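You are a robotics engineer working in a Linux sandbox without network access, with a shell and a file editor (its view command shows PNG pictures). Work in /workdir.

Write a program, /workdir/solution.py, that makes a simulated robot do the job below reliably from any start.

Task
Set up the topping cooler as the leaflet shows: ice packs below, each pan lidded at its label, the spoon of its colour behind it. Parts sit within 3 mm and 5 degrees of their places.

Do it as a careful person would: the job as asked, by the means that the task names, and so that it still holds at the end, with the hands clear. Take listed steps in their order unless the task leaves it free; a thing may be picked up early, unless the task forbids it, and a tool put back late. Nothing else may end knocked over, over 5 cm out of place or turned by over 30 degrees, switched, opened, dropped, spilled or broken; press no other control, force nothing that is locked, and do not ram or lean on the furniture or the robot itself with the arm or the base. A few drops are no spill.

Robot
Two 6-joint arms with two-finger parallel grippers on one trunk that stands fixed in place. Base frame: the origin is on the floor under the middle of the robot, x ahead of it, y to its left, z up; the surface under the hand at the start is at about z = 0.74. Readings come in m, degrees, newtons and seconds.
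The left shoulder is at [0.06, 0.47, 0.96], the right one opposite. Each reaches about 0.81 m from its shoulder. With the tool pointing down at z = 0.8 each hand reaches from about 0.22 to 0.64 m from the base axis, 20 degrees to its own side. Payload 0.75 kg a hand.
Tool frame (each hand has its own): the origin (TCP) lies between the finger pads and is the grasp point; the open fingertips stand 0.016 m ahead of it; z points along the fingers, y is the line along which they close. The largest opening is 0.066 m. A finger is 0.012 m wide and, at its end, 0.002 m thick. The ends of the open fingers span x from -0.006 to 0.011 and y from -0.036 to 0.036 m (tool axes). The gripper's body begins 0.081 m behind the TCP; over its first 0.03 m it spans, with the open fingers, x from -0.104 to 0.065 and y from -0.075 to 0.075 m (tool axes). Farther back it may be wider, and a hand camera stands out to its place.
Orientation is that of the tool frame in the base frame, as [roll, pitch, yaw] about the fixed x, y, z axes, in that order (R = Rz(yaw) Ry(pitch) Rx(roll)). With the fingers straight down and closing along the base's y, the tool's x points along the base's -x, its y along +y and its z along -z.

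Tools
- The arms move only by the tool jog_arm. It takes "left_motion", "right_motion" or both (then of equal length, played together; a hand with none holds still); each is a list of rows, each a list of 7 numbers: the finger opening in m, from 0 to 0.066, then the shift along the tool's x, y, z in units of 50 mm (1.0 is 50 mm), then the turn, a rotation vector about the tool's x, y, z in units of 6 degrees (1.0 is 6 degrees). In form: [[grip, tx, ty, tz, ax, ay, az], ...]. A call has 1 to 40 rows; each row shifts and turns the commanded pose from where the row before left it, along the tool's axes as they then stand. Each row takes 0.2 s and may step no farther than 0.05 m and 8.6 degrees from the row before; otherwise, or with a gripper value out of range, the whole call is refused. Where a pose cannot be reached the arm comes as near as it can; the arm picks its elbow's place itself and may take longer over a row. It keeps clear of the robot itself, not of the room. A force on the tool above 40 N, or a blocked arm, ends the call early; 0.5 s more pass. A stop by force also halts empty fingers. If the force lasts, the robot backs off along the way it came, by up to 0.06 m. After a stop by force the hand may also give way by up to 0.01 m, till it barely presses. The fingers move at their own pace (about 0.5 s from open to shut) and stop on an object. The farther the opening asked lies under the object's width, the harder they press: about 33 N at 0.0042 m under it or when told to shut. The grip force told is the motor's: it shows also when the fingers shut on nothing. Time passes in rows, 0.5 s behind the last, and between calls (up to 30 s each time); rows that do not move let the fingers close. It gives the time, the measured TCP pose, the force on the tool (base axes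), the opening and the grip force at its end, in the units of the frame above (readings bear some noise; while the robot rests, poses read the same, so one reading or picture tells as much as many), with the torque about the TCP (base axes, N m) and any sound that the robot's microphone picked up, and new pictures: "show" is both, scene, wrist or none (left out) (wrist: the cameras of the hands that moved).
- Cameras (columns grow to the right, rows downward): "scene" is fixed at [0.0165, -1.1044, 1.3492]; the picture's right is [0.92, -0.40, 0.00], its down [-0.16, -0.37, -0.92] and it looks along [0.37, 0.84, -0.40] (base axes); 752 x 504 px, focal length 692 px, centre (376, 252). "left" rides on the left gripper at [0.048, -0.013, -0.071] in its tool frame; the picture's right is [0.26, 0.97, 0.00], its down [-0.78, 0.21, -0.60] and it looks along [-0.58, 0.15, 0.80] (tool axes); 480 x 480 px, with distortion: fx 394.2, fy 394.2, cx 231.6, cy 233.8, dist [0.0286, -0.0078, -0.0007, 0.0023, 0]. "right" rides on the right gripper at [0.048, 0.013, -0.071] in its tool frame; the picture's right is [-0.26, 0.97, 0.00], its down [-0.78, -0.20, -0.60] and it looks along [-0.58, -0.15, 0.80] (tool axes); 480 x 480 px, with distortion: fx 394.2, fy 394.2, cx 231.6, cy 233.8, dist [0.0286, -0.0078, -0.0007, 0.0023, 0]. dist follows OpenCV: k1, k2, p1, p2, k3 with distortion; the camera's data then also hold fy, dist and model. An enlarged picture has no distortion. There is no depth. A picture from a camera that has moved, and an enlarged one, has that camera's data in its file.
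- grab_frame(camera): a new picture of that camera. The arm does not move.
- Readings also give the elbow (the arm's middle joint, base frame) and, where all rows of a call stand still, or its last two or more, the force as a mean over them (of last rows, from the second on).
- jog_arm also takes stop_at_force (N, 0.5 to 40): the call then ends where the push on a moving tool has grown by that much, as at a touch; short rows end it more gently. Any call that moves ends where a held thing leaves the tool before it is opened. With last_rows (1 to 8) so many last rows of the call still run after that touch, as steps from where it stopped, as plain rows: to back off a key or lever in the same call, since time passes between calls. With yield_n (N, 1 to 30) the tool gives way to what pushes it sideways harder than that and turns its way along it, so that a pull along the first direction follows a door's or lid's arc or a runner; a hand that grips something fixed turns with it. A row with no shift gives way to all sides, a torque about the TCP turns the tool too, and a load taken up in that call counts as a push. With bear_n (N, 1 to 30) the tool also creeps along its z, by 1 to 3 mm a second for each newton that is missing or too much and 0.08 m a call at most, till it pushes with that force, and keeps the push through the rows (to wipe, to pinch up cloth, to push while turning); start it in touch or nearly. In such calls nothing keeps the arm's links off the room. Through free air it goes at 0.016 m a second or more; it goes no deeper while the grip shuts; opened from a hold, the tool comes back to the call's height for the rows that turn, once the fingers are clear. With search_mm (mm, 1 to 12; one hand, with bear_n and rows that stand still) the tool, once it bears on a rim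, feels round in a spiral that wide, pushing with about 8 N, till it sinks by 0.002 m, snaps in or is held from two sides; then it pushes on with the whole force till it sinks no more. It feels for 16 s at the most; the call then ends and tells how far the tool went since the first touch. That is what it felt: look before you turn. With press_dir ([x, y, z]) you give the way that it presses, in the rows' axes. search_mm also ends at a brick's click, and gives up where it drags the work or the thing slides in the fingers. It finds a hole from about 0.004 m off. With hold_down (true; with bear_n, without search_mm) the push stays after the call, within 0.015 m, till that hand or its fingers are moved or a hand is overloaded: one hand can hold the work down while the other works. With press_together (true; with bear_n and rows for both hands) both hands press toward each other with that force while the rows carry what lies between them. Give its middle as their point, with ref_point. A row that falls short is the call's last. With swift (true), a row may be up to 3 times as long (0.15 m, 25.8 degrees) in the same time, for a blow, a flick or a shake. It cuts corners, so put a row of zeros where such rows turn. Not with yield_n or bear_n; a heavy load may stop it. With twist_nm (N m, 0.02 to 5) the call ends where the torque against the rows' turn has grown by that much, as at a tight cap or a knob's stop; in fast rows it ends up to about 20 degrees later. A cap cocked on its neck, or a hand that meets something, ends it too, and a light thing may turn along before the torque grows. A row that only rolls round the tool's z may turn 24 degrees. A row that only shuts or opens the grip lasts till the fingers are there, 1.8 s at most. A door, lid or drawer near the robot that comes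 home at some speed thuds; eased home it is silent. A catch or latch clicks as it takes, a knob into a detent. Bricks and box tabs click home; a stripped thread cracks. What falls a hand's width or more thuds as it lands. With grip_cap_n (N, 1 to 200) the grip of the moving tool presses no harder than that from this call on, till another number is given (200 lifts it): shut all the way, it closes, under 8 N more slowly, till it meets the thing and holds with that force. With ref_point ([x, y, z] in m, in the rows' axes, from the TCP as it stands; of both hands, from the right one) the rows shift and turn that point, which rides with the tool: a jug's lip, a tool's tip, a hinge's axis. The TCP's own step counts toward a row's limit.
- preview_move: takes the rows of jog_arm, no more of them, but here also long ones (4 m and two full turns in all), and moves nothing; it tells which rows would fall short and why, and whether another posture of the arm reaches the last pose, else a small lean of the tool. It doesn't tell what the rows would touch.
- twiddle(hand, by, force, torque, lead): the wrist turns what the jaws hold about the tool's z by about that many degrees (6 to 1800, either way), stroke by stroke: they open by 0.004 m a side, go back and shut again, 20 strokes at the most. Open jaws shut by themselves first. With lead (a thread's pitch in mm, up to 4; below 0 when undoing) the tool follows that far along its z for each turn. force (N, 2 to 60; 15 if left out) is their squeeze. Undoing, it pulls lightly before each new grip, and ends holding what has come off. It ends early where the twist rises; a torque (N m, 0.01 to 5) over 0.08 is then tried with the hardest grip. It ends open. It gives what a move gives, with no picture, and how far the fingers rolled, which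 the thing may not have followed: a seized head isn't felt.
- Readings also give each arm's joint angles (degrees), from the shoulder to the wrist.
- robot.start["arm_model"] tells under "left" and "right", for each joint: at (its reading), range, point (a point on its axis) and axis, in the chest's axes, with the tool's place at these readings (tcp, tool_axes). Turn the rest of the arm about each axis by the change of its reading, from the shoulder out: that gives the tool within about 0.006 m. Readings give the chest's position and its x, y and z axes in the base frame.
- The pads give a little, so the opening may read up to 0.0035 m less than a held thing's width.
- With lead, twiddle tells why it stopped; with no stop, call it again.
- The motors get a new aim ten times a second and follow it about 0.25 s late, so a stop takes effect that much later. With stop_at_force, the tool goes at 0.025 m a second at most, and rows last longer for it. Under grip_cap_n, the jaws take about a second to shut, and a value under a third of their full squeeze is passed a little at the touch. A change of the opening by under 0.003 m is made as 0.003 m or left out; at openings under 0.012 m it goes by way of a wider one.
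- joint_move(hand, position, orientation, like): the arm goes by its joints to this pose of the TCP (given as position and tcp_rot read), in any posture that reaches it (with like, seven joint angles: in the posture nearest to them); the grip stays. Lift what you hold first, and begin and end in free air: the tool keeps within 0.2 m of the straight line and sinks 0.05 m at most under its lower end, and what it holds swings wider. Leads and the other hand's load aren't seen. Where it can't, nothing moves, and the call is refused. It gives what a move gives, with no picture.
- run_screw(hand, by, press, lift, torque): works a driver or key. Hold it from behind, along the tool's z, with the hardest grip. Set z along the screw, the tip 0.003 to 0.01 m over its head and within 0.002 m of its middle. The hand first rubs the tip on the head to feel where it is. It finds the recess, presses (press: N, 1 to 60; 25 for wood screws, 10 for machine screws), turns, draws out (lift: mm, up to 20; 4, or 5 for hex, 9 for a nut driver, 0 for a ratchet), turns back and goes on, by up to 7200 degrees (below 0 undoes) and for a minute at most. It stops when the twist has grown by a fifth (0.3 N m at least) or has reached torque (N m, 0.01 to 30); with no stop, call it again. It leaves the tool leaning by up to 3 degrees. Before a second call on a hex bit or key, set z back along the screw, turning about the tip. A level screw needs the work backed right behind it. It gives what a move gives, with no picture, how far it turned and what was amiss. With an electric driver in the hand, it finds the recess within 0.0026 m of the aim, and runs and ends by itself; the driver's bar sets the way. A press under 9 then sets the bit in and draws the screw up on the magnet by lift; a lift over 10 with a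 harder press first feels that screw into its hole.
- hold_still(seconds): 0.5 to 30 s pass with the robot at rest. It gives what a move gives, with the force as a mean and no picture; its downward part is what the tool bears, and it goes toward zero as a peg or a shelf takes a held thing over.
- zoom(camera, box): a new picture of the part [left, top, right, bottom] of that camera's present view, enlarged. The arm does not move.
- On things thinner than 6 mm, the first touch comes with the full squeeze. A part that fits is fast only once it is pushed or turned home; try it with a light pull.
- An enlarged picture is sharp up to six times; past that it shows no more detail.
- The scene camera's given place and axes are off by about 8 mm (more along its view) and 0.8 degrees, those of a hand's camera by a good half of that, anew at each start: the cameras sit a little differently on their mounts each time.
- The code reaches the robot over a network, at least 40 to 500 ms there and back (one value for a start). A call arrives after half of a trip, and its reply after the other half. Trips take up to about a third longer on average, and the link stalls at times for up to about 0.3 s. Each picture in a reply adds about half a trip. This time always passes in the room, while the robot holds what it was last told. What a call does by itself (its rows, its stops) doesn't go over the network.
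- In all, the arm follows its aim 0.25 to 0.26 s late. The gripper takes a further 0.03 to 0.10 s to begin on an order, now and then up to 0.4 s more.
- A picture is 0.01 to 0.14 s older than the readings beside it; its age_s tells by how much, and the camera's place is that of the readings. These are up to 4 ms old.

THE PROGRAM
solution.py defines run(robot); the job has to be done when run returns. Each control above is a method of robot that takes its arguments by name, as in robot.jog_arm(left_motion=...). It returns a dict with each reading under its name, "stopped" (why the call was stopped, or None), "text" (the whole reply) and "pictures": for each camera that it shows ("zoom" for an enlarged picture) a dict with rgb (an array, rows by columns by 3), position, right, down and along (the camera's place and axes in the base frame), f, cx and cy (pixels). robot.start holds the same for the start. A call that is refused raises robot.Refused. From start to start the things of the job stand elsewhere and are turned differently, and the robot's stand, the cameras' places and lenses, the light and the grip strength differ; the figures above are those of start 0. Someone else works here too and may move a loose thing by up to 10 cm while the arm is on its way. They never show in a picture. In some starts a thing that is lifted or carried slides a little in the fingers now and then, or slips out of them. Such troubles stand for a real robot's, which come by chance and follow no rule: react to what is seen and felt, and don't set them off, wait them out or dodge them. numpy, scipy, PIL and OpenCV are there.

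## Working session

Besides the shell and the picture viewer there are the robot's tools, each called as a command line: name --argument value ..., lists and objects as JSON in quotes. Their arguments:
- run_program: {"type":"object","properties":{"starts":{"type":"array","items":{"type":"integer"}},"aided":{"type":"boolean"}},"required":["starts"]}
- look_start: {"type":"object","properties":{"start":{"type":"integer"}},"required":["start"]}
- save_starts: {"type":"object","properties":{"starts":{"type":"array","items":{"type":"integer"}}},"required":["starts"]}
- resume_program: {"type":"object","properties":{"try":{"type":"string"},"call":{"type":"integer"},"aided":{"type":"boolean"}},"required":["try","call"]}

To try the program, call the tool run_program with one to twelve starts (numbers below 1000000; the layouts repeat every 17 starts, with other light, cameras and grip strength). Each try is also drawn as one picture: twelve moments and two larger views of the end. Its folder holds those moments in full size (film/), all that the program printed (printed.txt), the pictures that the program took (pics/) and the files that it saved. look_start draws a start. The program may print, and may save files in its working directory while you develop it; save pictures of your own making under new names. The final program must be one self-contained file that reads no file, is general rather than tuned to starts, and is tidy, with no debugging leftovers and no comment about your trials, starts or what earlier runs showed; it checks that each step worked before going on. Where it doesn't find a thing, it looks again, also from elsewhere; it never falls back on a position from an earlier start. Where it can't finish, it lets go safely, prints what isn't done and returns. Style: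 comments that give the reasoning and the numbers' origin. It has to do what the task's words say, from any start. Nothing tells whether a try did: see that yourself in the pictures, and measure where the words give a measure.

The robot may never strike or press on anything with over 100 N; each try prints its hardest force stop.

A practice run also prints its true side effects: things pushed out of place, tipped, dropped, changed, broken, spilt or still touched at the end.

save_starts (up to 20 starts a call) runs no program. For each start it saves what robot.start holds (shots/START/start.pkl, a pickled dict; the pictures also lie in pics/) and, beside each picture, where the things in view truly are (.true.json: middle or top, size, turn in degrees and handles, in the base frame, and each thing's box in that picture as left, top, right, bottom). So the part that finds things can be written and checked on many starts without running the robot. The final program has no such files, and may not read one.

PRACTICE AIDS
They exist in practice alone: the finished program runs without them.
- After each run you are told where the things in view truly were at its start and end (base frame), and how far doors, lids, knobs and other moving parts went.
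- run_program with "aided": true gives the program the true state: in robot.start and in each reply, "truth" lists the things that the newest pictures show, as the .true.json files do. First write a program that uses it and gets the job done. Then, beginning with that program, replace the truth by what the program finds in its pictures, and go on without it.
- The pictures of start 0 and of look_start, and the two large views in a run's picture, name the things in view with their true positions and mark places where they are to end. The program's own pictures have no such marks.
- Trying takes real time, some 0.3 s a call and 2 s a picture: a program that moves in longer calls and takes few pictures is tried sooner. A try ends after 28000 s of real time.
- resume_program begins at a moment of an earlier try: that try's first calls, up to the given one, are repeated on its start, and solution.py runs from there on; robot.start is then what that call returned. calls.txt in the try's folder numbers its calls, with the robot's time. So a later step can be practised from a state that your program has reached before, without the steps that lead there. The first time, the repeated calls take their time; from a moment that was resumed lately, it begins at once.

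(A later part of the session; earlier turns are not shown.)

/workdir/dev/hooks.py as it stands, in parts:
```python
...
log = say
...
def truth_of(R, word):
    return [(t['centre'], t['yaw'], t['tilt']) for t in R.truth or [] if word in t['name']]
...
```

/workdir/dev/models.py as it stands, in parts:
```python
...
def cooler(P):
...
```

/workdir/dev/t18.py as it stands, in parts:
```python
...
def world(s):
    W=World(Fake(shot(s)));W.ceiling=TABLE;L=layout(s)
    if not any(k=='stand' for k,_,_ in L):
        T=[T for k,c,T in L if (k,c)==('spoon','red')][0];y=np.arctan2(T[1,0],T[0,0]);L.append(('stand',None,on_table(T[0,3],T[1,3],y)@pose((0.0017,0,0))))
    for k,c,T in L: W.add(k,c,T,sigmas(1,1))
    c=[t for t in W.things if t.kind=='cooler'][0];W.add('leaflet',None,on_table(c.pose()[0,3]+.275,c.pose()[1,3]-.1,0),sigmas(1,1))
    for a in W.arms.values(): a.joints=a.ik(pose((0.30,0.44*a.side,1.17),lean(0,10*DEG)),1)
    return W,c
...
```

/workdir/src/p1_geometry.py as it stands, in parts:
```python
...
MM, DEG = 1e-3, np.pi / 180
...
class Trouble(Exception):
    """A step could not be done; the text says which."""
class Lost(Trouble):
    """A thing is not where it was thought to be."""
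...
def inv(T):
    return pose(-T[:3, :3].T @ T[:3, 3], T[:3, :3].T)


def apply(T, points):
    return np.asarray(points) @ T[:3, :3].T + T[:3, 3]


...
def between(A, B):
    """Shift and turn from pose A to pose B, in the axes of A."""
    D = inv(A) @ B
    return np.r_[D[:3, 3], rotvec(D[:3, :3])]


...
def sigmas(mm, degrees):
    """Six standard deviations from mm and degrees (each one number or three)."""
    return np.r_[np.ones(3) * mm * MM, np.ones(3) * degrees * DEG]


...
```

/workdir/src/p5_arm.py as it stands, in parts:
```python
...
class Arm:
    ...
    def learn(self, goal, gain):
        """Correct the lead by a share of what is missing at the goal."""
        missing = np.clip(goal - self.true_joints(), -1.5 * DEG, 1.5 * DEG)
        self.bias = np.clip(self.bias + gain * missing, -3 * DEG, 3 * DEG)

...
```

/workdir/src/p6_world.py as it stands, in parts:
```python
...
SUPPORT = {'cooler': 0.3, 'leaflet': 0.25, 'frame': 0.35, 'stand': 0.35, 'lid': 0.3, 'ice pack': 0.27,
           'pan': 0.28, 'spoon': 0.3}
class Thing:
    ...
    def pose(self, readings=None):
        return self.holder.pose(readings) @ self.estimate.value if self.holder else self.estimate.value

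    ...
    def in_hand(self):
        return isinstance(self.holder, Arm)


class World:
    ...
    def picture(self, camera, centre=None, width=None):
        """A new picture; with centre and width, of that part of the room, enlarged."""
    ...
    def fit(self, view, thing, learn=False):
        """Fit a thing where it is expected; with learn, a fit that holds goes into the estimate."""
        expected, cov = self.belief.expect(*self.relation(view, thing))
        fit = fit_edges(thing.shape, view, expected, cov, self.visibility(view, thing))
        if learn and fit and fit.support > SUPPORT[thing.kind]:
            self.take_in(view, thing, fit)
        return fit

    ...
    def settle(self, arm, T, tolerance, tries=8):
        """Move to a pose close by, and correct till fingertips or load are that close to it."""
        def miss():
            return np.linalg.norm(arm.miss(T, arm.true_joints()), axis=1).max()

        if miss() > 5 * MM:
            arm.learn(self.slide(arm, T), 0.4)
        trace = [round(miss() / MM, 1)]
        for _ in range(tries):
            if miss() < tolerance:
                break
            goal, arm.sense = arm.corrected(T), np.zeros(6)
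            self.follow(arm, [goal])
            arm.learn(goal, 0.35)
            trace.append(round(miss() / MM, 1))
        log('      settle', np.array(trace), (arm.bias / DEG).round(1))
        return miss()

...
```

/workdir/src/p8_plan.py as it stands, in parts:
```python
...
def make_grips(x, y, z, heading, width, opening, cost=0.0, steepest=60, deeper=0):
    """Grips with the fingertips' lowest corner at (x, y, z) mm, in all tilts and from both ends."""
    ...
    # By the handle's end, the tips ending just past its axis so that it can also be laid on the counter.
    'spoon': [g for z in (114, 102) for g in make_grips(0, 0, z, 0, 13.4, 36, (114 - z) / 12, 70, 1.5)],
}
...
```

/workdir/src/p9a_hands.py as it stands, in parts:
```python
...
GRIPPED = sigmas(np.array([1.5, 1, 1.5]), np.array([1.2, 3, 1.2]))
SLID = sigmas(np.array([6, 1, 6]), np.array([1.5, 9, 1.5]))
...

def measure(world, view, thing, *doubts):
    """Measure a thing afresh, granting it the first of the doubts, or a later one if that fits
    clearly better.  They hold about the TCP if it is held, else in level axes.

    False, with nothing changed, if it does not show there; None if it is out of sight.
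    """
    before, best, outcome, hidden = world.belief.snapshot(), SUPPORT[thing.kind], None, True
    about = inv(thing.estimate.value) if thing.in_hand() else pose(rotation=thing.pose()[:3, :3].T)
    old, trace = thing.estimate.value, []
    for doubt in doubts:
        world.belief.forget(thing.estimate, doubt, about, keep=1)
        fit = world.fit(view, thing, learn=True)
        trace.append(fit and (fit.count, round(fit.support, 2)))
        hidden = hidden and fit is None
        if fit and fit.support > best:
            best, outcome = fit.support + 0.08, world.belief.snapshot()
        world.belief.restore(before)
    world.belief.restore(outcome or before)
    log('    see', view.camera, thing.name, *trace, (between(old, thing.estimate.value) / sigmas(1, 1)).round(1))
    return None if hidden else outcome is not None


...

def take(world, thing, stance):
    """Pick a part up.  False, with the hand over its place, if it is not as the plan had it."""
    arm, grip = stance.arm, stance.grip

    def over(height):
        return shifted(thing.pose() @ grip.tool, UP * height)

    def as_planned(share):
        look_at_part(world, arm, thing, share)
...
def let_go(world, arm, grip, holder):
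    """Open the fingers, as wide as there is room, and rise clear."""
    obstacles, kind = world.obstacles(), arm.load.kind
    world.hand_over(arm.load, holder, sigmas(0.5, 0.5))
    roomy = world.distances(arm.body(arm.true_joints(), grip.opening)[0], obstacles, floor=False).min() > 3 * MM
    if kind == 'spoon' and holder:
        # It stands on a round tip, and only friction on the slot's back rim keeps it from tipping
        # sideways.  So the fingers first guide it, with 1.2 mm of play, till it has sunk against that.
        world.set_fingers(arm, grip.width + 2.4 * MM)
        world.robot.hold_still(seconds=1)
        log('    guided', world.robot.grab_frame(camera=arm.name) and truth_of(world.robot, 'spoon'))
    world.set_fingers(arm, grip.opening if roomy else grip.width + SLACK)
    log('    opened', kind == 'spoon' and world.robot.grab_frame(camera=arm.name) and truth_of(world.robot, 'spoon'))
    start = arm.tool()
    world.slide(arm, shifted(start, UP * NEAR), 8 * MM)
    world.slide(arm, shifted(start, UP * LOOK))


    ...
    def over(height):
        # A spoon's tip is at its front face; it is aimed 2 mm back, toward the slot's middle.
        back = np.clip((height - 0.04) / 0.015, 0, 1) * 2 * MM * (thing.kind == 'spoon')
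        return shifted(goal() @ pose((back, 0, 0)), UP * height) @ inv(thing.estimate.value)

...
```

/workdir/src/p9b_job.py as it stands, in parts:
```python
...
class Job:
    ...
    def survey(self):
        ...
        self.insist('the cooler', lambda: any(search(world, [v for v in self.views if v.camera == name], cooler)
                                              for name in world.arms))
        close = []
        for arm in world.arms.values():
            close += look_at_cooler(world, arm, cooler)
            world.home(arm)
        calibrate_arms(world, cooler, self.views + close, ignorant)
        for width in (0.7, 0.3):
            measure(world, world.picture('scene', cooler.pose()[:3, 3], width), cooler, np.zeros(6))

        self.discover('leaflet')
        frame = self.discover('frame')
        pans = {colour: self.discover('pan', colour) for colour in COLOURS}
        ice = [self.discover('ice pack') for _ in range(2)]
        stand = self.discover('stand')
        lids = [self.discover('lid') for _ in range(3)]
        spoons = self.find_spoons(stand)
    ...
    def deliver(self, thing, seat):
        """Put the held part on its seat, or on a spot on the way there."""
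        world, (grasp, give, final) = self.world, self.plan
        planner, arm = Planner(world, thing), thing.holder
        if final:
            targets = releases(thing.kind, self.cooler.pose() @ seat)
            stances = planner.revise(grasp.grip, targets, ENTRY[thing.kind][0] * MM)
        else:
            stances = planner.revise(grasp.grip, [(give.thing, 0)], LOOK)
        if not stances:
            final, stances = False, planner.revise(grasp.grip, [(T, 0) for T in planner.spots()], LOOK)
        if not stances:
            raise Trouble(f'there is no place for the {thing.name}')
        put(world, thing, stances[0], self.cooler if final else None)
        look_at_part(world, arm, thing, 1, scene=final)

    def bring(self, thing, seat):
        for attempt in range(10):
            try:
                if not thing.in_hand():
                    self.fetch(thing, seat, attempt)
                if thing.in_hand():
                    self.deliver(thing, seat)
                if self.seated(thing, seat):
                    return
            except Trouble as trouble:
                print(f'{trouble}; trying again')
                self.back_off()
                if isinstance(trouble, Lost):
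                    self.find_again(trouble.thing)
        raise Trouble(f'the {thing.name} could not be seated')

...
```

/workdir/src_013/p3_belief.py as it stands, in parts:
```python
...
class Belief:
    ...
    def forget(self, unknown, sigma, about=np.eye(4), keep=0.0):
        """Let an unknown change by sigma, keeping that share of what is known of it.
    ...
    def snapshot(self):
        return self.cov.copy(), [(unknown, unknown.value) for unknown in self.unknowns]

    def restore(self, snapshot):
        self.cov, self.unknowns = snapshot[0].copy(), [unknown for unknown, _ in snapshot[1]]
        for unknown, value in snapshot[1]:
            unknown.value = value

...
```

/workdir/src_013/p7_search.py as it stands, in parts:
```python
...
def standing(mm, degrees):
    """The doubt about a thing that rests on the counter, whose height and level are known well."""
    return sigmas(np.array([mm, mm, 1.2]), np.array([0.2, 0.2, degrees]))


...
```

View /workdir/dev/m0.png

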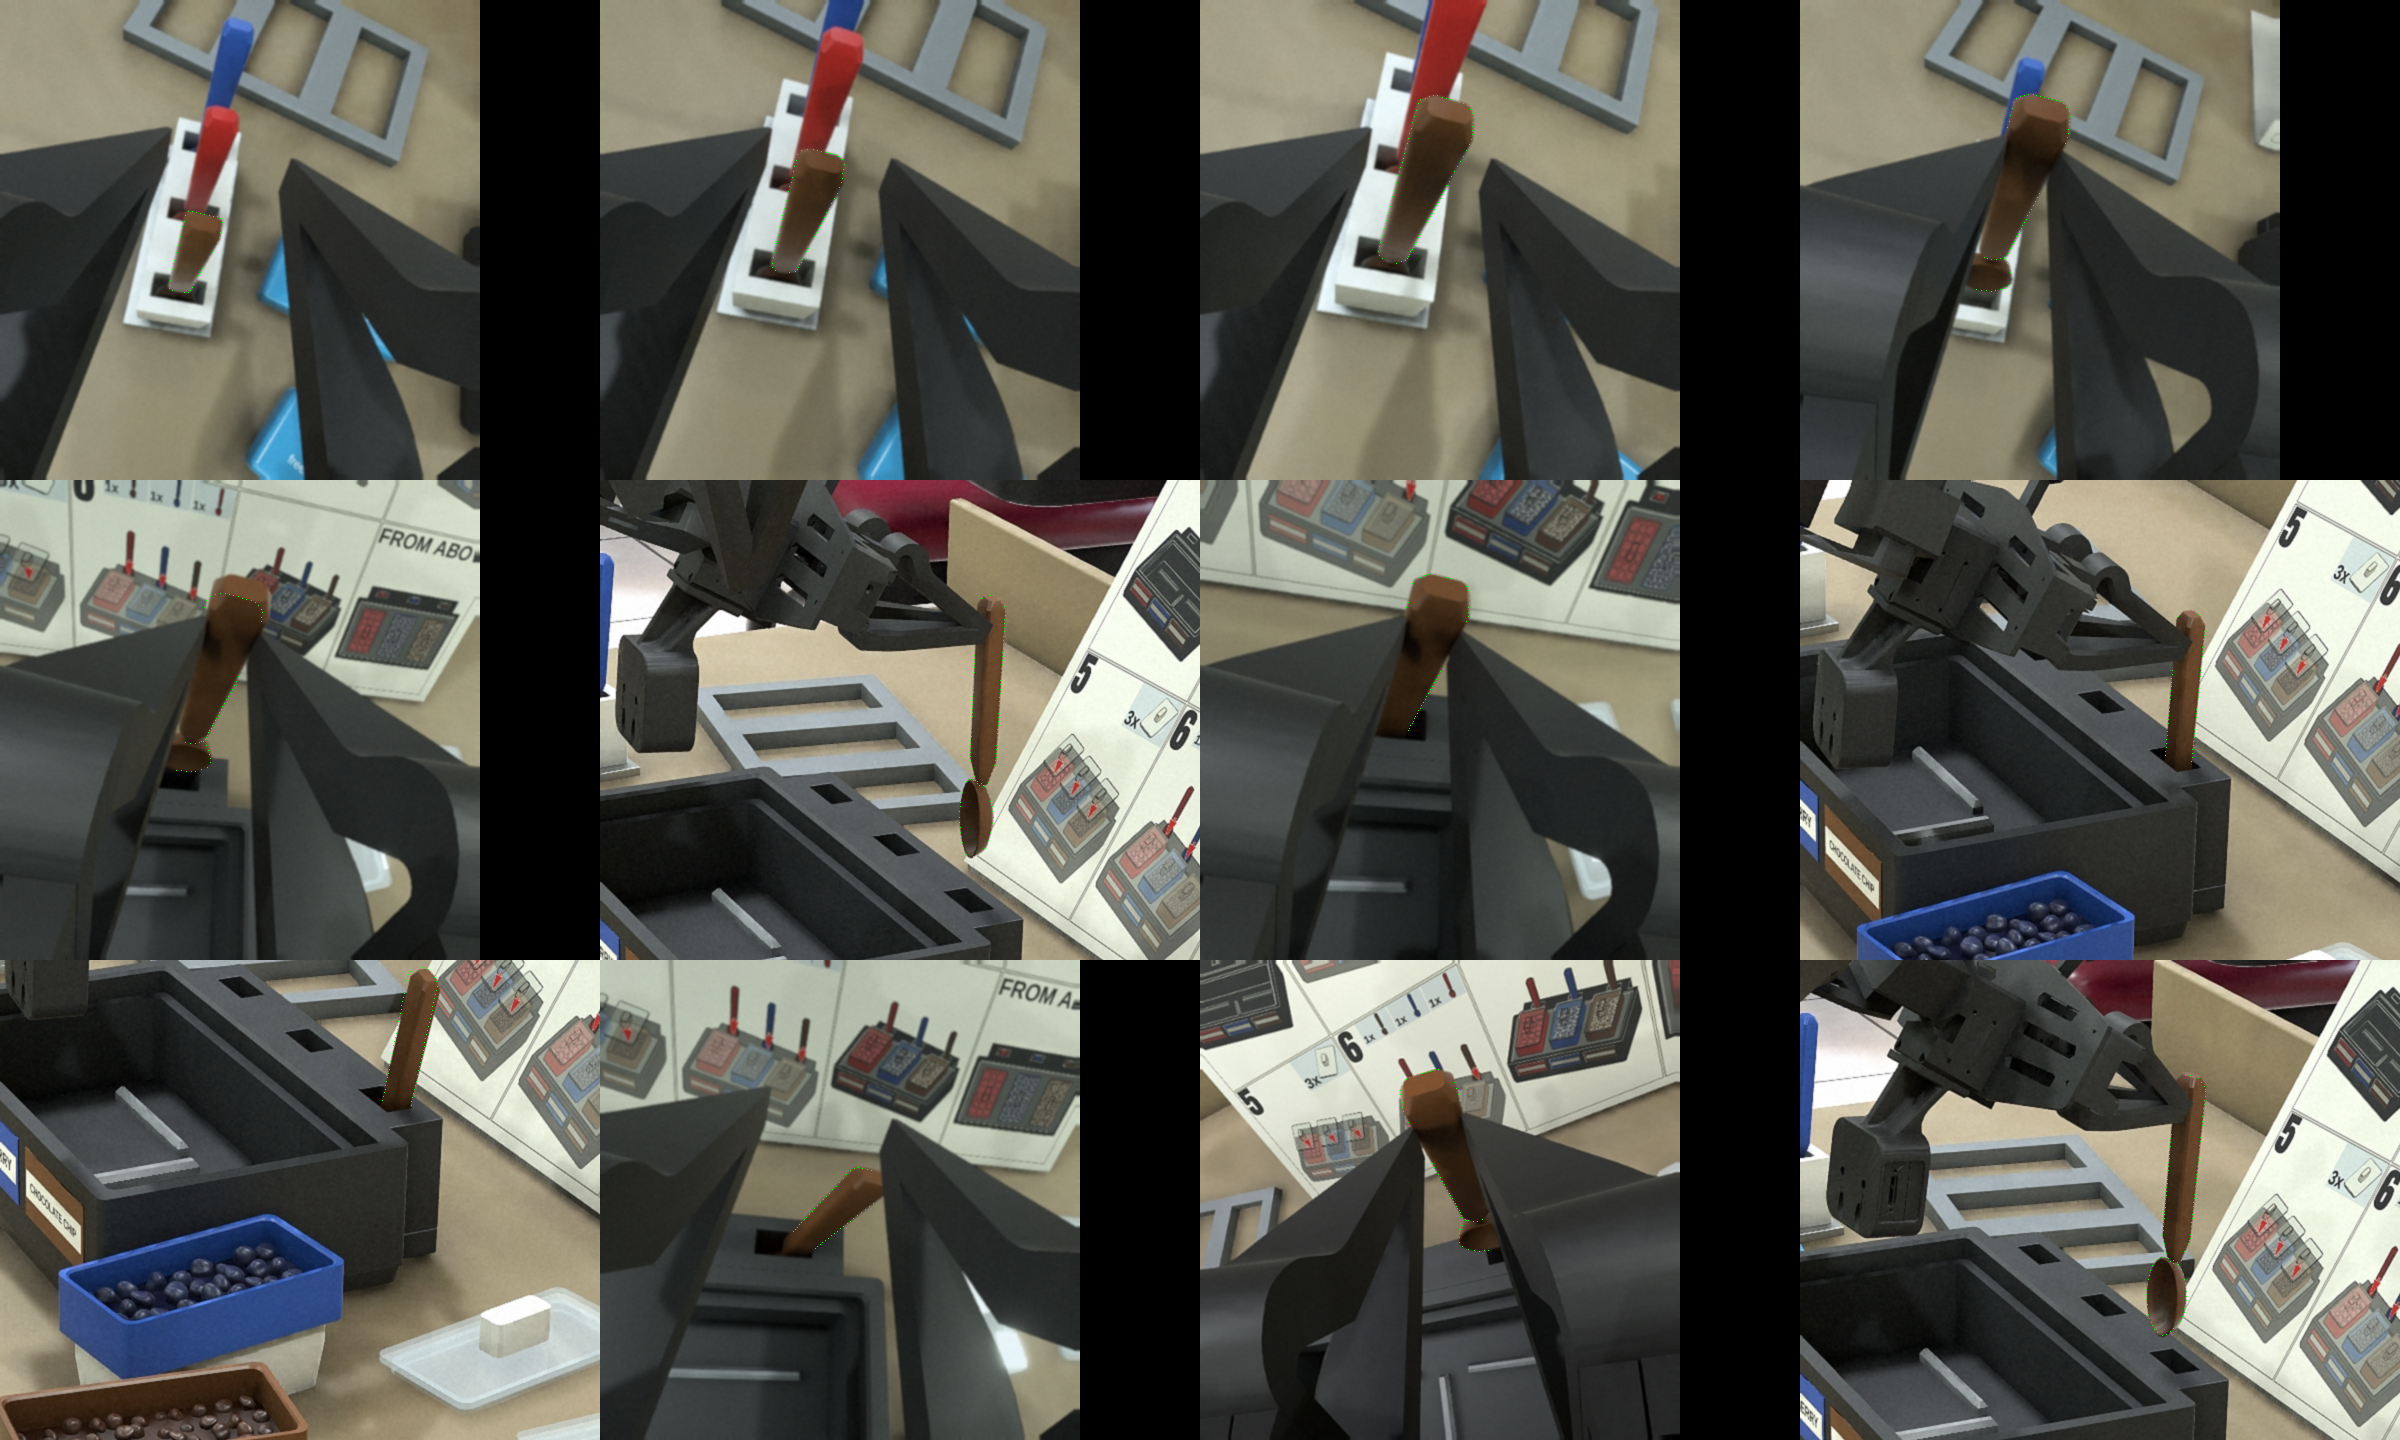

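run_program --starts '[0]' --aided true

```text
start 0: the program ran to its end; ended at 653 s after 475 calls; force stops 0; side effects: none; picture: runs/021_start0/film.png
truly, at the start (base frame, m): ice pack middle [0.413, 0.289, 0.75], turned -115.0 degrees; ice pack middle [0.524, 0.303, 0.75], turned -101.0 degrees; pan frame middle [0.727, 0.374, 0.746], turned -99.0 degrees; strawberry pan middle [0.412, -0.36, 0.77], turned -116.0 degrees; topping lid middle [0.616, -0.142, 0.753], turned -77.0 degrees; red topping spoon middle [0.543, 0.416, 0.81], turned -86.0 degrees; blueberry pan middle [0.478, -0.114, 0.77], turned -81.0 degrees; topping lid middle [0.631, -0.239, 0.753], turned -89.0 degrees; blue topping spoon middle [0.588, 0.419, 0.81], turned -86.0 degrees; chocolate chip pan middle [0.408, -0.22, 0.77], turned -97.0 degrees; topping lid middle [0.576, -0.335, 0.753], turned -87.0 degrees; brown topping spoon middle [0.498, 0.413, 0.81], turned -86.0 degrees; spoon drying stand middle [0.539, 0.416, 0.765], turned -86.0 degrees; topping cooler middle [0.544, 0.07, 0.776], turned -90.0 degrees
truly, at the end (base frame, m): ice pack middle [0.413, 0.289, 0.75], turned -115.0 degrees; ice pack middle [0.524, 0.303, 0.75], turned -101.0 degrees; pan frame middle [0.727, 0.374, 0.746], turned -99.0 degrees; strawberry pan middle [0.412, -0.36, 0.77], turned -116.0 degrees; topping lid middle [0.616, -0.142, 0.753], turned -77.0 degrees; red topping spoon middle [0.622, 0.149, 0.821], turned -90.0 degrees; blueberry pan middle [0.478, -0.114, 0.77], turned -81.0 degrees; topping lid middle [0.631, -0.239, 0.753], turned -89.0 degrees; blue topping spoon middle [0.622, 0.069, 0.821], turned -90.0 degrees; chocolate chip pan middle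 [0.408, -0.22, 0.77], turned -97.0 degrees; topping lid middle [0.576, -0.335, 0.753], turned -87.0 degrees; brown topping spoon middle [0.622, -0.01, 0.821], turned -90.0 degrees; spoon drying stand middle [0.538, 0.416, 0.765], turned -86.0 degrees
something is in the way of the left hand; trying again
something is in the way of the left hand; trying again
the red spoon does not show in the fingers; trying again
the red spoon does not show in the fingers; trying again
the red spoon does not show in the fingers; trying again
the red spoon does not show in the fingers; trying again
the red spoon does not show in the fingers; trying again
the red spoon does not show in the fingers; trying again
the red spoon does not show in the fingers; trying again
the red spoon does not show in the fingers; trying again
```

```bash
cd /workdir && sed -n '/^labels/,$p' runs/021_start0/log.txt | grep -vE "picture|see .* (cooler|stand)" | sed 's/(\[0.543, 0.416, 0.81\], -86.0, 5), //; s/(\[0.588, 0.419, 0.81\], -86.0, 5), //' | cut -c1-200 | head -150
```

```text
labels ('brown', 'blue', 'red')
  plan brown spoon 4.6 9.6
LEG call 49 t=131 brown spoon left g=0.0 at [0.489 0.419 0.746] c=2.0 tilt=65F q=[-15  16 142 153  45  11] -> seat [ 0.623 -0.     0.758] c=7.1 tilt=68F q=[-52  67  36  72  48  92]
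      travel left 30 [-15.   4. 141. 145.  34.  21.] [-0.1   0.34 -0.15 -0.44  0.28 -0.1 ]
    see left brown spoon (35, 0.76) (35, 0.76) [-0.7  0.3  0.3  0.2  0.3 -0.8]
      settle [0.9] [ 0.2  0.1 -0.  -0.1  0.2 -0.1]
    see left brown spoon (46, 0.73) (46, 0.73) [-0.3 -0.1  1.  -0.1  0.1 -0.4]
      settle [1.5] [ 0.2  0.1 -0.  -0.1  0.2 -0.1]
      settle [1.9 0.8] [ 0.2  0.1 -0.1  0.1  0.2 -0.1]
      settle [1.5] [ 0.2  0.1 -0.2  0.1 -0.  -0. ]
    see left brown spoon (57, 0.7) (57, 0.75) [-0.1 -0.   0.6 -0.   0.  -0. ]
      settle [1.7 0.7] [ 0.3  0.1 -0.2  0.2 -0.  -0. ]
    gripped 12.6
    see left brown spoon (38, 0.72) (38, 0.72) (38, 0.72) [ 1.5  0.5  0.3  0.2 -0.6  0.1]
    in hand [-0.   0.1 -0.1 -0.  -0.5 -0.2]
      travel left 30 [-51.  63.  30.  63.  52. 105.] [ 0.07  0.5  -0.75  0.41 -0.    0.05]
    see left brown spoon (39, 0.74) (39, 0.74) (39, 0.74) [-0.2  0.  -0.1  0.1  0.1 -0.3]
    see scene brown spoon (70, 0.83) [ 0.1 -0.   0.3 -0.1 -0.2  0. ]
      settle [4.8 2.8 1.8] [ 0.3  0.5 -0.8  0.1  0.   0.3]
      settle [4.2 2.4 1.6 1.5 2.2] [ 0.2  0.3 -0.9 -0.2 -0.   0.6]
    see left brown spoon (39, 0.64) (39, 0.68) (39, 0.68) [-0.1  0.  -0.   0.   0.1 -0.1]
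    see scene brown spoon (69, 0.71) [ 0.1 -0.   0.1 -0.  -0.1  0.1]
      settle [2.  1.2 0.9] [ 0.2  0.4 -0.9 -0.  -0.1  0.6]
      settle [2.7 2.9 4.3 7.9] [ 0.1  0.4 -0.8  0.  -0.1  0.5]
PRINT something is in the way of the left hand; trying again
      travel left 2 [-51.  63.  29.  63.  52. 106.] [ 0.01  0.27  1.43  0.59 -0.45 -1.06]
    see left brown spoon (38, 0.74) (38, 0.74) (38, 0.75) [-0.2 -0.1 -0.1 -0.1  0.1 -0. ]
    see scene brown spoon (70, 0.85) [-0.   0.   0.2 -0.  -0.1  0.1]
      settle [7.1 1.6] [ 0.2  0.3 -0.   0.2 -0.3  0.1]
      settle [3.5 2.1 2.8 1.8 2.1] [ 0.2  0.5 -1.  -0.3 -0.   0.8]
    see left brown spoon (39, 0.62) (39, 0.62) (39, 0.65) [-0.3  0.1  0.   0.   0.1 -0. ]
    see scene brown spoon (70, 0.78) [ 0.1 -0.1  0.  -0.  -0.1 -0. ]
      settle [1.9 2.7 1.9 1.6 2.6 4.3 1.9 2.3 5.8 3.8 3.6 4.2 5.4] [ 0.   0.1 -0.7 -0.2 -0.2  0.7]
      settle [2.9 2.4 4.  4.8] [ 0.1  0.4 -1.1 -0.3  0.   0.9]
PRINT something is in the way of the left hand; trying again
      travel left 2 [-51.  63.  29.  63.  52. 105.] [ 0.04  0.65  1.36  0.62 -0.28 -0.99]
    see left brown spoon (38, 0.76) (38, 0.73) (38, 0.77) [ 0.2 -0.1 -0.1 -0.1 -0.1 -0. ]
    see scene brown spoon (70, 0.86) [ 0.  -0.   0.1 -0.  -0.1  0.1]
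      settle [6.8 3.  3.3 1.1] [ 0.2  0.4 -0.1  0.2 -0.4 -0. ]
      settle [3.4 1.7 1.5] [ 0.2  0.5 -0.3  0.1 -0.3  0.2]
    see left brown spoon (39, 0.7) (39, 0.71) (39, 0.71) [-0.3  0.1 -0.   0.1  0.2 -0.1]
    see scene brown spoon (70, 0.76) [ 0.1 -0.1  0.  -0.1 -0.1  0. ]
      settle [2.6 6.  6.3 6.8 2.9 4.4 2.2 4.1 5.4 2.6 3.6 3.1 0.6] [ 0.2  0.2 -0.5  0.1 -0.2  0.1]
      settle [1.5] [ 0.2  0.3 -0.7  0.  -0.2  0.2]
      settle [0.9] [ 0.3  0.2 -0.6 -0.  -0.3  0.4]
      settle [0.7] [ 0.2  0.3 -0.9 -0.3 -0.1  0.7]
      settle [1.6] [ 0.2  0.1 -0.4 -0.2 -0.3  0.5]
      settle [1.4] [ 0.3  0.1 -0.4 -0.4 -0.3  0.5]
      settle [1.4 1.6 1.4 1.2 0.7] [ 0.3  0.1 -0.6 -0.  -0.3  0.3]
    see left brown spoon (24, 0.75) (24, 0.82) (24, 0.82) [-0.2 -0.1 -0.  -0.1  0.1  0. ]
    see scene brown spoon (32, 0.87) [-0.7  0.1  0.   0.1  0.3  0.1]
    hover [-0.9 -1.6  3.  -0.3  0.4  0.2]
      settle [2.] [ 0.3  0.1 -0.6 -0.  -0.3  0.3]
      settle [2.  1.8 1.5 1.1 2.2 0.7] [ 0.4  0.6 -1.4 -0.4 -0.   0.9]
    see left brown spoon (24, 0.75) (25, 0.82) (24, 0.81) [-0.3 -0.3  0.  -0.1  0.1  0. ]
    see scene brown spoon (33, 0.87) [-1.3  0.3 -0.1  0.1  0.6  0. ]
    hover [-0.6 -1.1  2.9 -0.2  0.2 -0.3]
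      settle [1.5] [ 0.4  0.6 -1.4 -0.4 -0.   0.9]
      settle [1.5 1.1 1.3 1.9 3.1 1.7] [ 0.4  0.8 -1.6 -0.7  0.2  1.3]
    see left brown spoon (25, 0.75) (25, 0.81) (25, 0.8) [-0.4 -0.4 -0.  -0.2  0.2 -0. ]
    see scene brown spoon (34, 0.86) [-1.5  0.3 -0.   0.1  0.7  0.1]
    hover [-0.9 -0.8  4.2  0.   0.5 -0.4]
      settle [1.9] [ 0.4  0.8 -1.6 -0.7  0.2  1.3]
    guided [([0.622, -0.01, 0.821], -90.0, 3), ([0.538, 0.416, 0.765], -86.0, 0)]
    opened [([0.622, -0.01, 0.821], -90.0, 3), ([0.538, 0.416, 0.765], -86.0, 0)]
    see left brown spoon (28, 0.64) (28, 0.73) [-0.6 -0.2 -1.7  0.   0.8  4.6]
    see scene brown spoon (40, 0.88) [-0.1  0.   1.2 -0.1 -0.3 -0.2]
  off seat 2.2 3.1 [ 1.901 -1.022 -0.573] TRUE (array([ 2.1, -1. ,  0. ]), -90.0, 3)
  plan blue spoon -0.2 4.8
LEG call 165 t=280 blue spoon left g=0.0 at [0.578 0.427 0.747] c=2.1 tilt=66F q=[-10  25 124 156  36  14] -> seat [0.623 0.079 0.758] c=2.4 tilt=68F q=[-47  52  66  87  44  72]
      travel left 27 [-10.  16. 123. 148.  28.  22.] [ 0.07 -0.2   0.58  0.2   0.01 -0.41]
    see left blue spoon (36, 0.74) (36, 0.76) [-0.4 -0.   0.6 -0.2  0.8 -0.5]
      settle [2.2 2.2 0.6] [ 0.3  0.2 -0.4  0.5 -0.1 -0.3]
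    see left blue spoon (45, 0.74) (45, 0.74) [-0.1  0.   0.1  0.1 -0.   0.4]
      settle [0.3] [ 0.3  0.2 -0.4  0.5 -0.1 -0.3]
      settle [1.5] [ 0.2  0.1 -0.3  0.4 -0.1 -0.2]
      settle [1.2] [ 0.2  0.  -0.2  0.3 -0.1 -0.2]
    see left blue spoon (57, 0.75) (57, 0.75) [-0.1  0.2  0.4  0.1  0.  -0.1]
      settle [0.8] [ 0.2  0.  -0.2  0.3 -0.1 -0.2]
    gripped 12.6
    see left blue spoon (37, 0.74) (37, 0.74) (37, 0.74) [ 0.6 -0.2 -0.2 -0.1 -0.7  0.1]
    in hand [ 0.6 -0.1  0.8 -0.1 -0.3  0.1]
      travel left 26 [-47.  46.  63.  77.  45.  86.] [ 0.31 -0.01  0.05  0.47 -0.13 -0.25]
    see left blue spoon (37, 0.73) (37, 0.73) (37, 0.73) [-0.  -0.3 -0.1 -0.1  0.1 -0. ]
    see scene blue spoon (68, 0.81) [ 0.1 -0.1  0.4 -0.1 -0.2 -0.2]
    see left brown spoon None [0. 0. 0. 0. 0. 0.]
      settle [3.9 1.3] [ 0.3  0.  -0.1  0.5 -0.2 -0.3]
      settle [3.3 1.5 1.7 2.2 2. ] [ 0.2  0.  -0.2  0.1 -0.2  0.3]
    see left blue spoon (37, 0.76) (37, 0.76) (37, 0.76) [-0.1 -0.4 -0.1 -0.2  0.1 -0. ]
    see scene blue spoon (67, 0.81) [ 0.1 -0.1  0.  -0.  -0.1 -0.1]
    see left brown spoon None [0. 0. 0. 0. 0. 0.]
      settle [1.6 1.3 1.7 2.  0.4] [ 0.3  0.1 -0.1  0.2 -0.3  0.1]
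      settle [1.] [ 0.2 -0.   0.   0.3 -0.4 -0.1]
      settle [1.2] [ 0.3  0.   0.   0.3 -0.4 -0.1]
      settle [0.6] [ 0.2  0.2 -0.3 -0.  -0.2  0.2]
      settle [1.] [ 0.2  0.2 -0.4 -0.1 -0.1  0.3]
      settle [0.6] [ 0.2  0.2 -0.4 -0.2 -0.1  0.3]
      settle [0.6] [ 0.2  0.2 -0.4 -0.2 -0.1  0.3]
    see left blue spoon (22, 0.74) (22, 0.78) (23, 0.8) [-0.3 -0.2  0.  -0.1  0.1  0. ]
    see scene blue spoon (31, 0.83) [-0.1  0.   0.   0.   0.   0.1]
    see left brown spoon None [0. 0. 0. 0. 0. 0.]
    hover [-0.7 -0.7  1.4 -0.   0.2  0.1]
      settle [1.] [ 0.2  0.2 -0.4 -0.2 -0.1  0.3]
    guided [([0.542, 0.416, 0.81], -86.0, 5), ([0.622, 0.069, 0.821], -91.0, 3), ([0.622, -0.01, 0.821], -90.0, 3), ([0.538, 0.415, 0.765], -86.0, 0)]
    opened [([0.542, 0.416, 0.81], -86.0, 5), ([0.622, 0.069, 0.821], -91.0, 3), ([0.622, -0.01, 0.821], -90.0, 3), ([0.538, 0.415, 0.765], -86.0, 0)]
    see left blue spoon (30, 0.76) (30, 0.79) [-0.5  0.   0.4 -0.   0.4 -0.2]
    see scene blue spoon (40, 0.84) [ 0.2 -0.  -0.5  0.   0.1  0.2]
  off seat 2.2 2.6 [ 2.049 -0.656 -0.196] TRUE (array([ 2.1, -1. ,  0. ]), -91.0, 3)
  plan red spoon -3.4 1.6
LEG call 212 t=340 red spoon left g=0.0 at [0.533 0.423 0.746] c=0.5 tilt=26F q=[ -8  17 108  12  30 157] -> seat [0.622 0.157 0.758] c=0.8 tilt=28F q=[-34  48  52  19  58 138]
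      travel left 22 [ -8.  12. 104.  10.  40. 161.] [-0.12  0.09  0.59 -0.21 -0.6  -0.05]
    see left red spoon (18, 0.85) (18, 0.92) [-0.4  0.1  0.1  0.   0.4 -0.3]
      settle [1.9] [ 0.2  0.2  0.2 -0.1 -0.5 -0. ]
    see left red spoon (21, 0.88) (21, 0.88) [-0.   0.2  0.1  0.   0.  -0.4]
      settle [1.9 0.9] [ 0.1  0.2  0.1  0.  -0.5 -0.1]
      settle [2.  1.4] [ 0.2  0.3 -0.2 -0.3 -0.3  0.2]
      settle [1.3] [ 0.1  0.3 -0.3 -0.1 -0.2  0.2]
    see left red spoon (28, 0.84) (28, 0.84) [-0.1  0.1  0.3  0.1  0.  -0.1]
      settle [1.] [ 0.1  0.3 -0.3 -0.1 -0.2  0.2]
    gripped 12.6
    see left red spoon (15, 0.6) (16, 0.73) (21, 0.79) [ 0.3 -0.1  1.1 -0.  -0.2  0.2]
    in hand [-1.5 -0.   1.9 -0.1 -0.2 -0.2]
      travel left 23 [-34.  47.  40.  17.  70. 142.] [ 0.21 -0.67  1.01  0.5  -0.32 -0.66]
    see left red spoon (16, 0.62) (16, 0.61) (19, 0.73) [-40.5   1.2   1.8   0.6  10.6   0.4]
    see scene red spoon (73, 0.1) [0. 0. 0. 0. 0. 0.]
    see left brown spoon (13, 0.82) [-0.1 -0.   0.1 -0.   0.  -0.6]
    see left blue spoon (13, 0.68) [-0.1 -0.   0.3 -0.  -0.   0.3]
      settle [2.2 1.2] [ 0.3 -0.1  0.1 -0.1 -0.3  0.1]
      settle [2.6 1.5] [ 0.3  0.   0.  -0.1 -0.3  0.2]
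    see left red spoon (19, 0.27) (15, 0.69) (15, 0.64) [17.4 -1.1  0.2 -0.5 -4.7  0.1]
    see scene red spoon (72, 0.16) [0. 0. 0. 0. 0. 0.]
    see left brown spoon None [0. 0. 0. 0. 0. 0.]
    see left blue spoon None [0. 0. 0. 0. 0. 0.]
      settle [1.3 3.6 1.5 1.2 1.7 2.3 2.6 2.7 1.4 3.7 2.1 1.8 1.9] [ 0.2  0.   0.  -0.  -0.4  0.2]
      settle [1.7 1.5] [ 0.2  0.1 -0.2 -0.1 -0.3  0.2]
      settle [3.3 1.6 4.  0.8] [ 0.3  0.3 -0.6 -0.3  0.1  0.5]
      settle [1.2] [ 0.3  0.3 -0.7 -0.4  0.2  0.6]
      settle [2.4 2.4 2.2 2.1] [ 0.3  0.3 -0.6 -0.2 -0.   0.4]
      settle [1.3] [ 0.3  0.2 -0.4 -0.2 -0.3  0.3]
      settle [1.3 0.3] [ 0.3  0.2 -0.4 -0.1 -0.3  0.3]
    see left red spoon None None None [0. 0. 0. 0. 0. 0.]
PRINT the red spoon does not show in the fingers; trying again
      travel left 3 [-34.  45.  47.  21.  61. 139.] [ 0.03  0.13 -0.31  0.02  0.23  0.12]
    see left red spoon (18, 0.31) (15, 0.78) (15, 0.78) [23.3 -0.2  3.  -0.1 -6.   0.4]
    see scene red spoon (68, 0.81) [ 0.  -0.8 -0.8  0.1  0.1 -0.2]
    see left brown spoon None [0. 0. 0. 0. 0. 0.]
    see left blue spoon None [0. 0. 0. 0. 0. 0.]
      settle [1.2] [ 0.2  0.2 -0.3 -0.  -0.2  0.1]
      settle [3.7 0.8] [ 0.2  0.3 -0.6 -0.   0.1  0.1]
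    see left red spoon (18, 0.53) (17, 0.52) (17, 0.72) [-0.7  1.5  2.8  0.6  0.2  0.4]
```

```bash
cd /workdir && tail -1 runs/021_start0/log.txt && python3 - <<'EOF'
def sub(f, a, b):
    s=open(f).read(); assert s.count(a)==1,(f,a,s.count(a)); open(f,'w').write(s.replace(a,b))
f='src/p9a_hands.py'
s=open(f).read();a=s.index('def measure(');b=s.index('def take(')
s=s[:a]+'''def measure(world, views, thing, *doubts):
    """Measure a thing afresh, granting it the first of the doubts, or a later one if that fits
    clearly better.  They hold about the TCP if it is held, else in level axes.

    False, with nothing changed, if it does not show there; None if it is out of sight.
    """
    before, needed, outcome, hidden = world.belief.snapshot(), 0, None, True
    about = inv(thing.estimate.value) if thing.in_hand() else pose(rotation=thing.pose()[:3, :3].T)
    old, trace = thing.estimate.value, []
    for doubt in doubts:
        world.belief.forget(thing.estimate, doubt, about, keep=1)
        fits = [fit for fit in (world.fit(view, thing, learn=True) for view in views) if fit]
        trace.append([(fit.count, round(fit.support, 2)) for fit in fits])
        hidden = hidden and not fits
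        if any(fit.support > SUPPORT[thing.kind] for fit in fits):
            counts, supports = np.array([(fit.count, fit.support) for fit in fits]).T
            score = np.average(supports, weights=np.sqrt(counts))
            if score > needed:
                # With more freedom some more edges are met by chance, the more so the fewer there are.
                needed, outcome = score + 0.03 + 0.4 / np.sqrt(counts.sum()), world.belief.snapshot()
        world.belief.restore(before)
    world.belief.restore(outcome or before)
    log('    see', *[v.camera for v in views], thing.name, *trace, (between(old, thing.estimate.value) / sigmas(1, 1)).round(1))
    return None if hidden else outcome is not None


def apart(A, B):
    """Distance and angle between two poses."""
    step = between(A, B)
    return np.linalg.norm(step[:3]), np.linalg.norm(step[3:])


def pictures(world, arm, thing, both):
    """The hand's picture; with both, also the scene camera's of the thing, which sees it from the side."""
    views = [world.picture(arm.name)]
    return views + [world.picture('scene', apply(thing.pose(), thing.shape.middle), 0.24)] if both else views


def look_at_holder(world, views, holder):
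    """Measure the cooler or the stand; it is loose, too, and may have been nudged or moved."""
    if measure(world, views[::-1], holder, standing(0.3, 0.08), standing(4, 2)) is False:
        raise Lost(holder)


def look_at_part(world, arm, thing, share, both=False):
    """Measure a part that is not held, after what it stands in."""
    views, doubts = pictures(world, arm, thing, both), (standing(2, 2) * share, standing(7, 7))
    if thing.holder:
        look_at_holder(world, views, thing.holder)
        doubts = sigmas(1.5, 2) * share, sigmas(4, 8)
    if not measure(world, views, thing, *doubts):
        raise Lost(thing)


def look_at_load(world, arm, share, cooler=None):
    """Measure the part in the fingers, and with it the cooler, so that the arm's errors cancel."""
    thing, views = arm.load, pictures(world, arm, arm.load, cooler)
    if cooler:
        look_at_holder(world, views, cooler)
        for placed in [t for t in world.things if t.holder is cooler]:
            measure(world, views[:1], placed, np.zeros(6))
    if measure(world, views, thing, GRIPPED * share, SLID / 2, SLID) is False:
        raise Trouble(f'the {thing.name} does not show in the fingers')


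def descend(world, arm, over, start, end):
    """Go down from one height to another in stages, lest the hand stray or lean on something."""
    for height in np.linspace(start, end, int((start - end) / (13 * MM)) + 2)[1:]:
        if world.settle(arm, over(height), 1.6 * MM, 3) > 4 * MM and world.settle(arm, over(height), 3 * MM, 2) > 4 * MM:
            raise Trouble(f'something is in the way of the {arm.name} hand')


'''+s[b:]
s=s.replace("""        log('    guided', world.robot.grab_frame(camera=arm.name) and truth_of(world.robot, 'spoon'))
""","").replace("""    log('    opened', kind == 'spoon' and world.robot.grab_frame(camera=arm.name) and truth_of(world.robot, 'spoon'))
""","")
open(f,'w').write(s)
f='src/p9b_job.py'
sub(f,"measure(world, world.picture('scene', cooler.pose()[:3, 3], width), cooler, np.zeros(6))","measure(world, [world.picture('scene', cooler.pose()[:3, 3], width)], cooler, np.zeros(6))")
sub(f,"scene=final","both=final")
sub(f,"for attempt in range(10):","for attempt in range(14):")
f='src/p6_world.py'
sub(f,"""        for _ in range(tries):
""","""        for k in range(tries):
""")
sub(f,"arm.learn(goal, 0.35)","arm.learn(goal, 0.4 / (1 + k / 4))      # what is left after some tries is mostly scatter")
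f='src/p8_plan.py'
sub(f,'''    'spoon': [g for z in (114, 102) for g in make_grips(0, 0, z, 0, 13.4, 36, (114 - z) / 12, 70, 1.5)],''','''    # With the camera right over it, too little of it shows.
    'spoon': [g._replace(cost=g.cost + 4 * max(1 - abs(apply(g.tool, (0.048, 0, -0.071))[0]) / 0.04, 0))
              for z in (114, 102) for g in make_grips(0, 0, z, 0, 13.4, 36, (114 - z) / 12, 70, 1.5)],''')
EOF
./build.sh e8; cat > dev/sum.sh <<'EOF'
#!/bin/bash
for d in /workdir/runs/$1_*; do echo "=== $d"; grep -E "^LEG|off seat|PRINT|STOPPED|SOUND|REFUSED|FOUND|END|Error" $d/log.txt | sed -E 's/ g=[0-9.]+//; s/ q=\[[^]]*\]//g; s/array//; s/  +/ /g' | grep -vE "off seat [0-9]{2,3}\.[0-9] " | cut -c1-${2:-150}; done
EOF
chmod +x dev/sum.sh
```

```text
END 475 652.5 801.8472754955292
```

run_program --starts '[1,2,3]' --aided true

```text
start 1: the program ran to its end; ended at 491 s after 308 calls; force stops 0; side effects: tc pan1 is still touched; picture: runs/022_start1/film.png
truly, at the start (base frame, m): ice pack middle [0.362, 0.096, 0.75], turned 37.0 degrees; ice pack middle [0.483, 0.197, 0.75], turned -103.0 degrees; pan frame middle [0.763, 0.309, 0.746], turned 44.0 degrees; strawberry pan middle [0.473, -0.423, 0.77], turned -73.0 degrees; topping lid middle [0.633, -0.228, 0.753], turned -88.0 degrees; red topping spoon middle [0.458, 0.324, 0.81], turned -104.0 degrees; blueberry pan middle [0.5, -0.212, 0.77], turned -92.0 degrees; topping lid middle [0.641, -0.336, 0.753], turned -92.0 degrees; blue topping spoon middle [0.501, 0.313, 0.81], turned -104.0 degrees; chocolate chip pan middle [0.477, -0.319, 0.77], turned -89.0 degrees; topping lid middle [0.751, -0.422, 0.753], turned -89.0 degrees; brown topping spoon middle [0.414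, 0.335, 0.81], turned -104.0 degrees; topping cooler middle [0.544, -0.03, 0.776], turned -90.0 degrees; spoon drying stand middle [0.453, 0.325, 0.765], turned -104.0 degrees
truly, at the end (base frame, m): ice pack middle [0.529, -0.089, 0.762], turned 90.0 degrees; ice pack middle [0.529, 0.029, 0.762], turned 90.0 degrees; pan frame middle [0.529, -0.031, 0.804], turned -90.0 degrees; strawberry pan middle [0.473, -0.423, 0.77], turned -73.0 degrees; topping lid middle [0.633, -0.228, 0.753], turned -88.0 degrees; red topping spoon middle [0.458, 0.324, 0.81], turned -104.0 degrees; blueberry pan middle [0.296, -0.013, 0.983], turned -1.0 degrees; topping lid middle [0.641, -0.336, 0.753], turned -92.0 degrees; blue topping spoon middle [0.501, 0.313, 0.81], turned -104.0 degrees; chocolate chip pan middle [0.528, -0.111, 0.806], turned -90.0 degrees; topping lid middle [0.751, -0.422, 0.753], turned -89.0 degrees; brown topping spoon middle [0.414, 0.335, 0.81], turned -104.0 degrees; topping cooler middle [0.544, -0.03, 0.776], turned -90.0 degrees; spoon drying stand middle [0.453, 0.325, 0.765], turned -104.0 degrees
no clear way for the right arm; trying again
no clear way for the right arm; trying again
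no clear way for the right arm; trying again
no clear way for the right arm; trying again
no clear way for the right arm; trying again
no clear way for the right arm; trying again
no clear way for the right arm; trying again
no clear way for the right arm; trying again
no clear way for the right arm; trying again
no clear way for the right arm; trying again
no clear way for the right arm; trying again
no clear way for the right arm; trying again
no clear way for the right arm; trying again
Not finished: the blue pan could not be seated

start 2: the program ran to its end; ended at 377 s after 220 calls; force stops 0; side effects: tc frame is still touched; picture: runs/022_start2/film.png
truly, at the start (base frame, m): ice pack middle [0.425, 0.281, 0.75], turned -107.0 degrees; ice pack middle [0.537, 0.322, 0.75], turned -119.0 degrees; pan frame middle [0.772, 0.393, 0.746], turned -6.0 degrees; strawberry pan middle [0.51, -0.355, 0.77], turned -89.0 degrees; topping lid middle [0.582, -0.131, 0.753], turned -116.0 degrees; red topping spoon middle [0.413, 0.44, 0.81], turned -86.0 degrees; blueberry pan middle [0.379, -0.051, 0.77], turned -88.0 degrees; topping lid middle [0.716, -0.238, 0.753], turned -88.0 degrees; blue topping spoon middle [0.458, 0.443, 0.81], turned -86.0 degrees; chocolate chip pan middle [0.406, -0.177, 0.77], turned -117.0 degrees; topping lid middle [0.652, -0.35, 0.753], turned -118.0 degrees; brown topping spoon middle [0.368, 0.436, 0.81], turned -86.0 degrees; topping cooler middle [0.544, 0.07, 0.776], turned -90.0 degrees; spoon drying stand middle [0.409, 0.439, 0.765], turned -86.0 degrees
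truly, at the end (base frame, m): ice pack middle [0.53, 0.012, 0.762], turned 89.0 degrees; ice pack middle [0.53, 0.128, 0.762], turned -90.0 degrees; pan frame middle [0.35, 0.21, 0.816], turned -101.0 degrees; strawberry pan middle [0.51, -0.355, 0.77], turned -89.0 degrees; topping lid middle [0.582, -0.131, 0.753], turned -116.0 degrees; red topping spoon middle [0.413, 0.44, 0.81], turned -86.0 degrees; blueberry pan middle [0.379, -0.051, 0.77], turned -88.0 degrees; topping lid middle [0.716, -0.238, 0.753], turned -88.0 degrees; blue topping spoon middle [0.458, 0.443, 0.81], turned -86.0 degrees; chocolate chip pan middle [0.406, -0.177, 0.77], turned -117.0 degrees; topping lid middle [0.652, -0.35, 0.753], turned -118.0 degrees; brown topping spoon middle [0.368, 0.436, 0.81], turned -86.0 degrees; topping cooler middle [0.544, 0.07, 0.776], turned -90.0 degrees; spoon drying stand middle [0.409, 0.439, 0.765], turned -86.0 degrees
the frame does not show in the fingers; trying again
the frame does not show in the fingers; trying again
the frame does not show in the fingers; trying again
the frame does not show in the fingers; trying again
the frame does not show in the fingers; trying again
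the frame does not show in the fingers; trying again
the frame does not show in the fingers; trying again
the frame does not show in the fingers; trying again
the frame does not show in the fingers; trying again
the frame does not show in the fingers; trying again
the frame does not show in the fingers; trying again
the frame does not show in the fingers; trying again
the frame does not show in the fingers; trying again
the frame does not show in the fingers; trying again
Not finished: the frame could not be seated

start 3: the program ran to its end; ended at 280 s after 139 calls; force stops 0; side effects: none; picture: runs/022_start3/film.png
truly, at the start (base frame, m): ice pack middle [0.485, 0.28, 0.75], turned -107.0 degrees; ice pack middle [0.606, 0.285, 0.75], turned -109.0 degrees; pan frame middle [0.778, 0.402, 0.746], turned 83.0 degrees; strawberry pan middle [0.487, -0.325, 0.77], turned -109.0 degrees; topping lid middle [0.665, -0.133, 0.753], turned -77.0 degrees; red topping spoon middle [0.509, 0.443, 0.81], turned -124.0 degrees; blueberry pan middle [0.528, -0.13, 0.77], turned -84.0 degrees; topping lid middle [0.69, -0.227, 0.753], turned -90.0 degrees; blue topping spoon middle [0.546, 0.418, 0.81], turned -124.0 degrees; chocolate chip pan middle [0.555, -0.227, 0.77], turned -96.0 degrees; topping lid middle [0.764, -0.345, 0.753], turned -95.0 degrees; brown topping spoon middle [0.472, 0.469, 0.81], turned -124.0 degrees; topping cooler middle [0.594, 0.07, 0.776], turned -90.0 degrees
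truly, at the end (base frame, m): ice pack middle [0.58, 0.013, 0.762], turned -90.0 degrees; ice pack middle [0.606, 0.285, 0.75], turned -109.0 degrees; pan frame middle [0.778, 0.402, 0.746], turned 83.0 degrees; strawberry pan middle [0.487, -0.325, 0.77], turned -109.0 degrees; topping lid middle [0.665, -0.133, 0.753], turned -77.0 degrees; red topping spoon middle [0.509, 0.443, 0.81], turned -124.0 degrees; blueberry pan middle [0.528, -0.13, 0.77], turned -84.0 degrees; topping lid middle [0.69, -0.227, 0.753], turned -90.0 degrees; blue topping spoon middle [0.546, 0.418, 0.81], turned -124.0 degrees; chocolate chip pan middle [0.555, -0.227, 0.77], turned -96.0 degrees; topping lid middle [0.764, -0.345, 0.753], turned -95.0 degrees; brown topping spoon middle [0.472, 0.469, 0.81], turned -124.0 degrees; topping cooler middle [0.594, 0.07, 0.776], turned -90.0 degrees; topping cooler leaflet middle [0.869, -0.008, 0.873], turned -87.0 degrees; spoon drying stand middle [0.506, 0.446, 0.765], turned -124.0 degrees
no clear way for the left arm; trying again
no clear way for the left arm; trying again
no clear way for the left arm; trying again
no hand can take the ice pack; trying again
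no hand can take the ice pack; trying again
no hand can take the ice pack; trying again
no hand can take the ice pack; trying again
no hand can take the ice pack; trying again
no hand can take the ice pack; trying again
no hand can take the ice pack; trying again
no hand can take the ice pack; trying again
Not finished: the ice pack could not be seated
```

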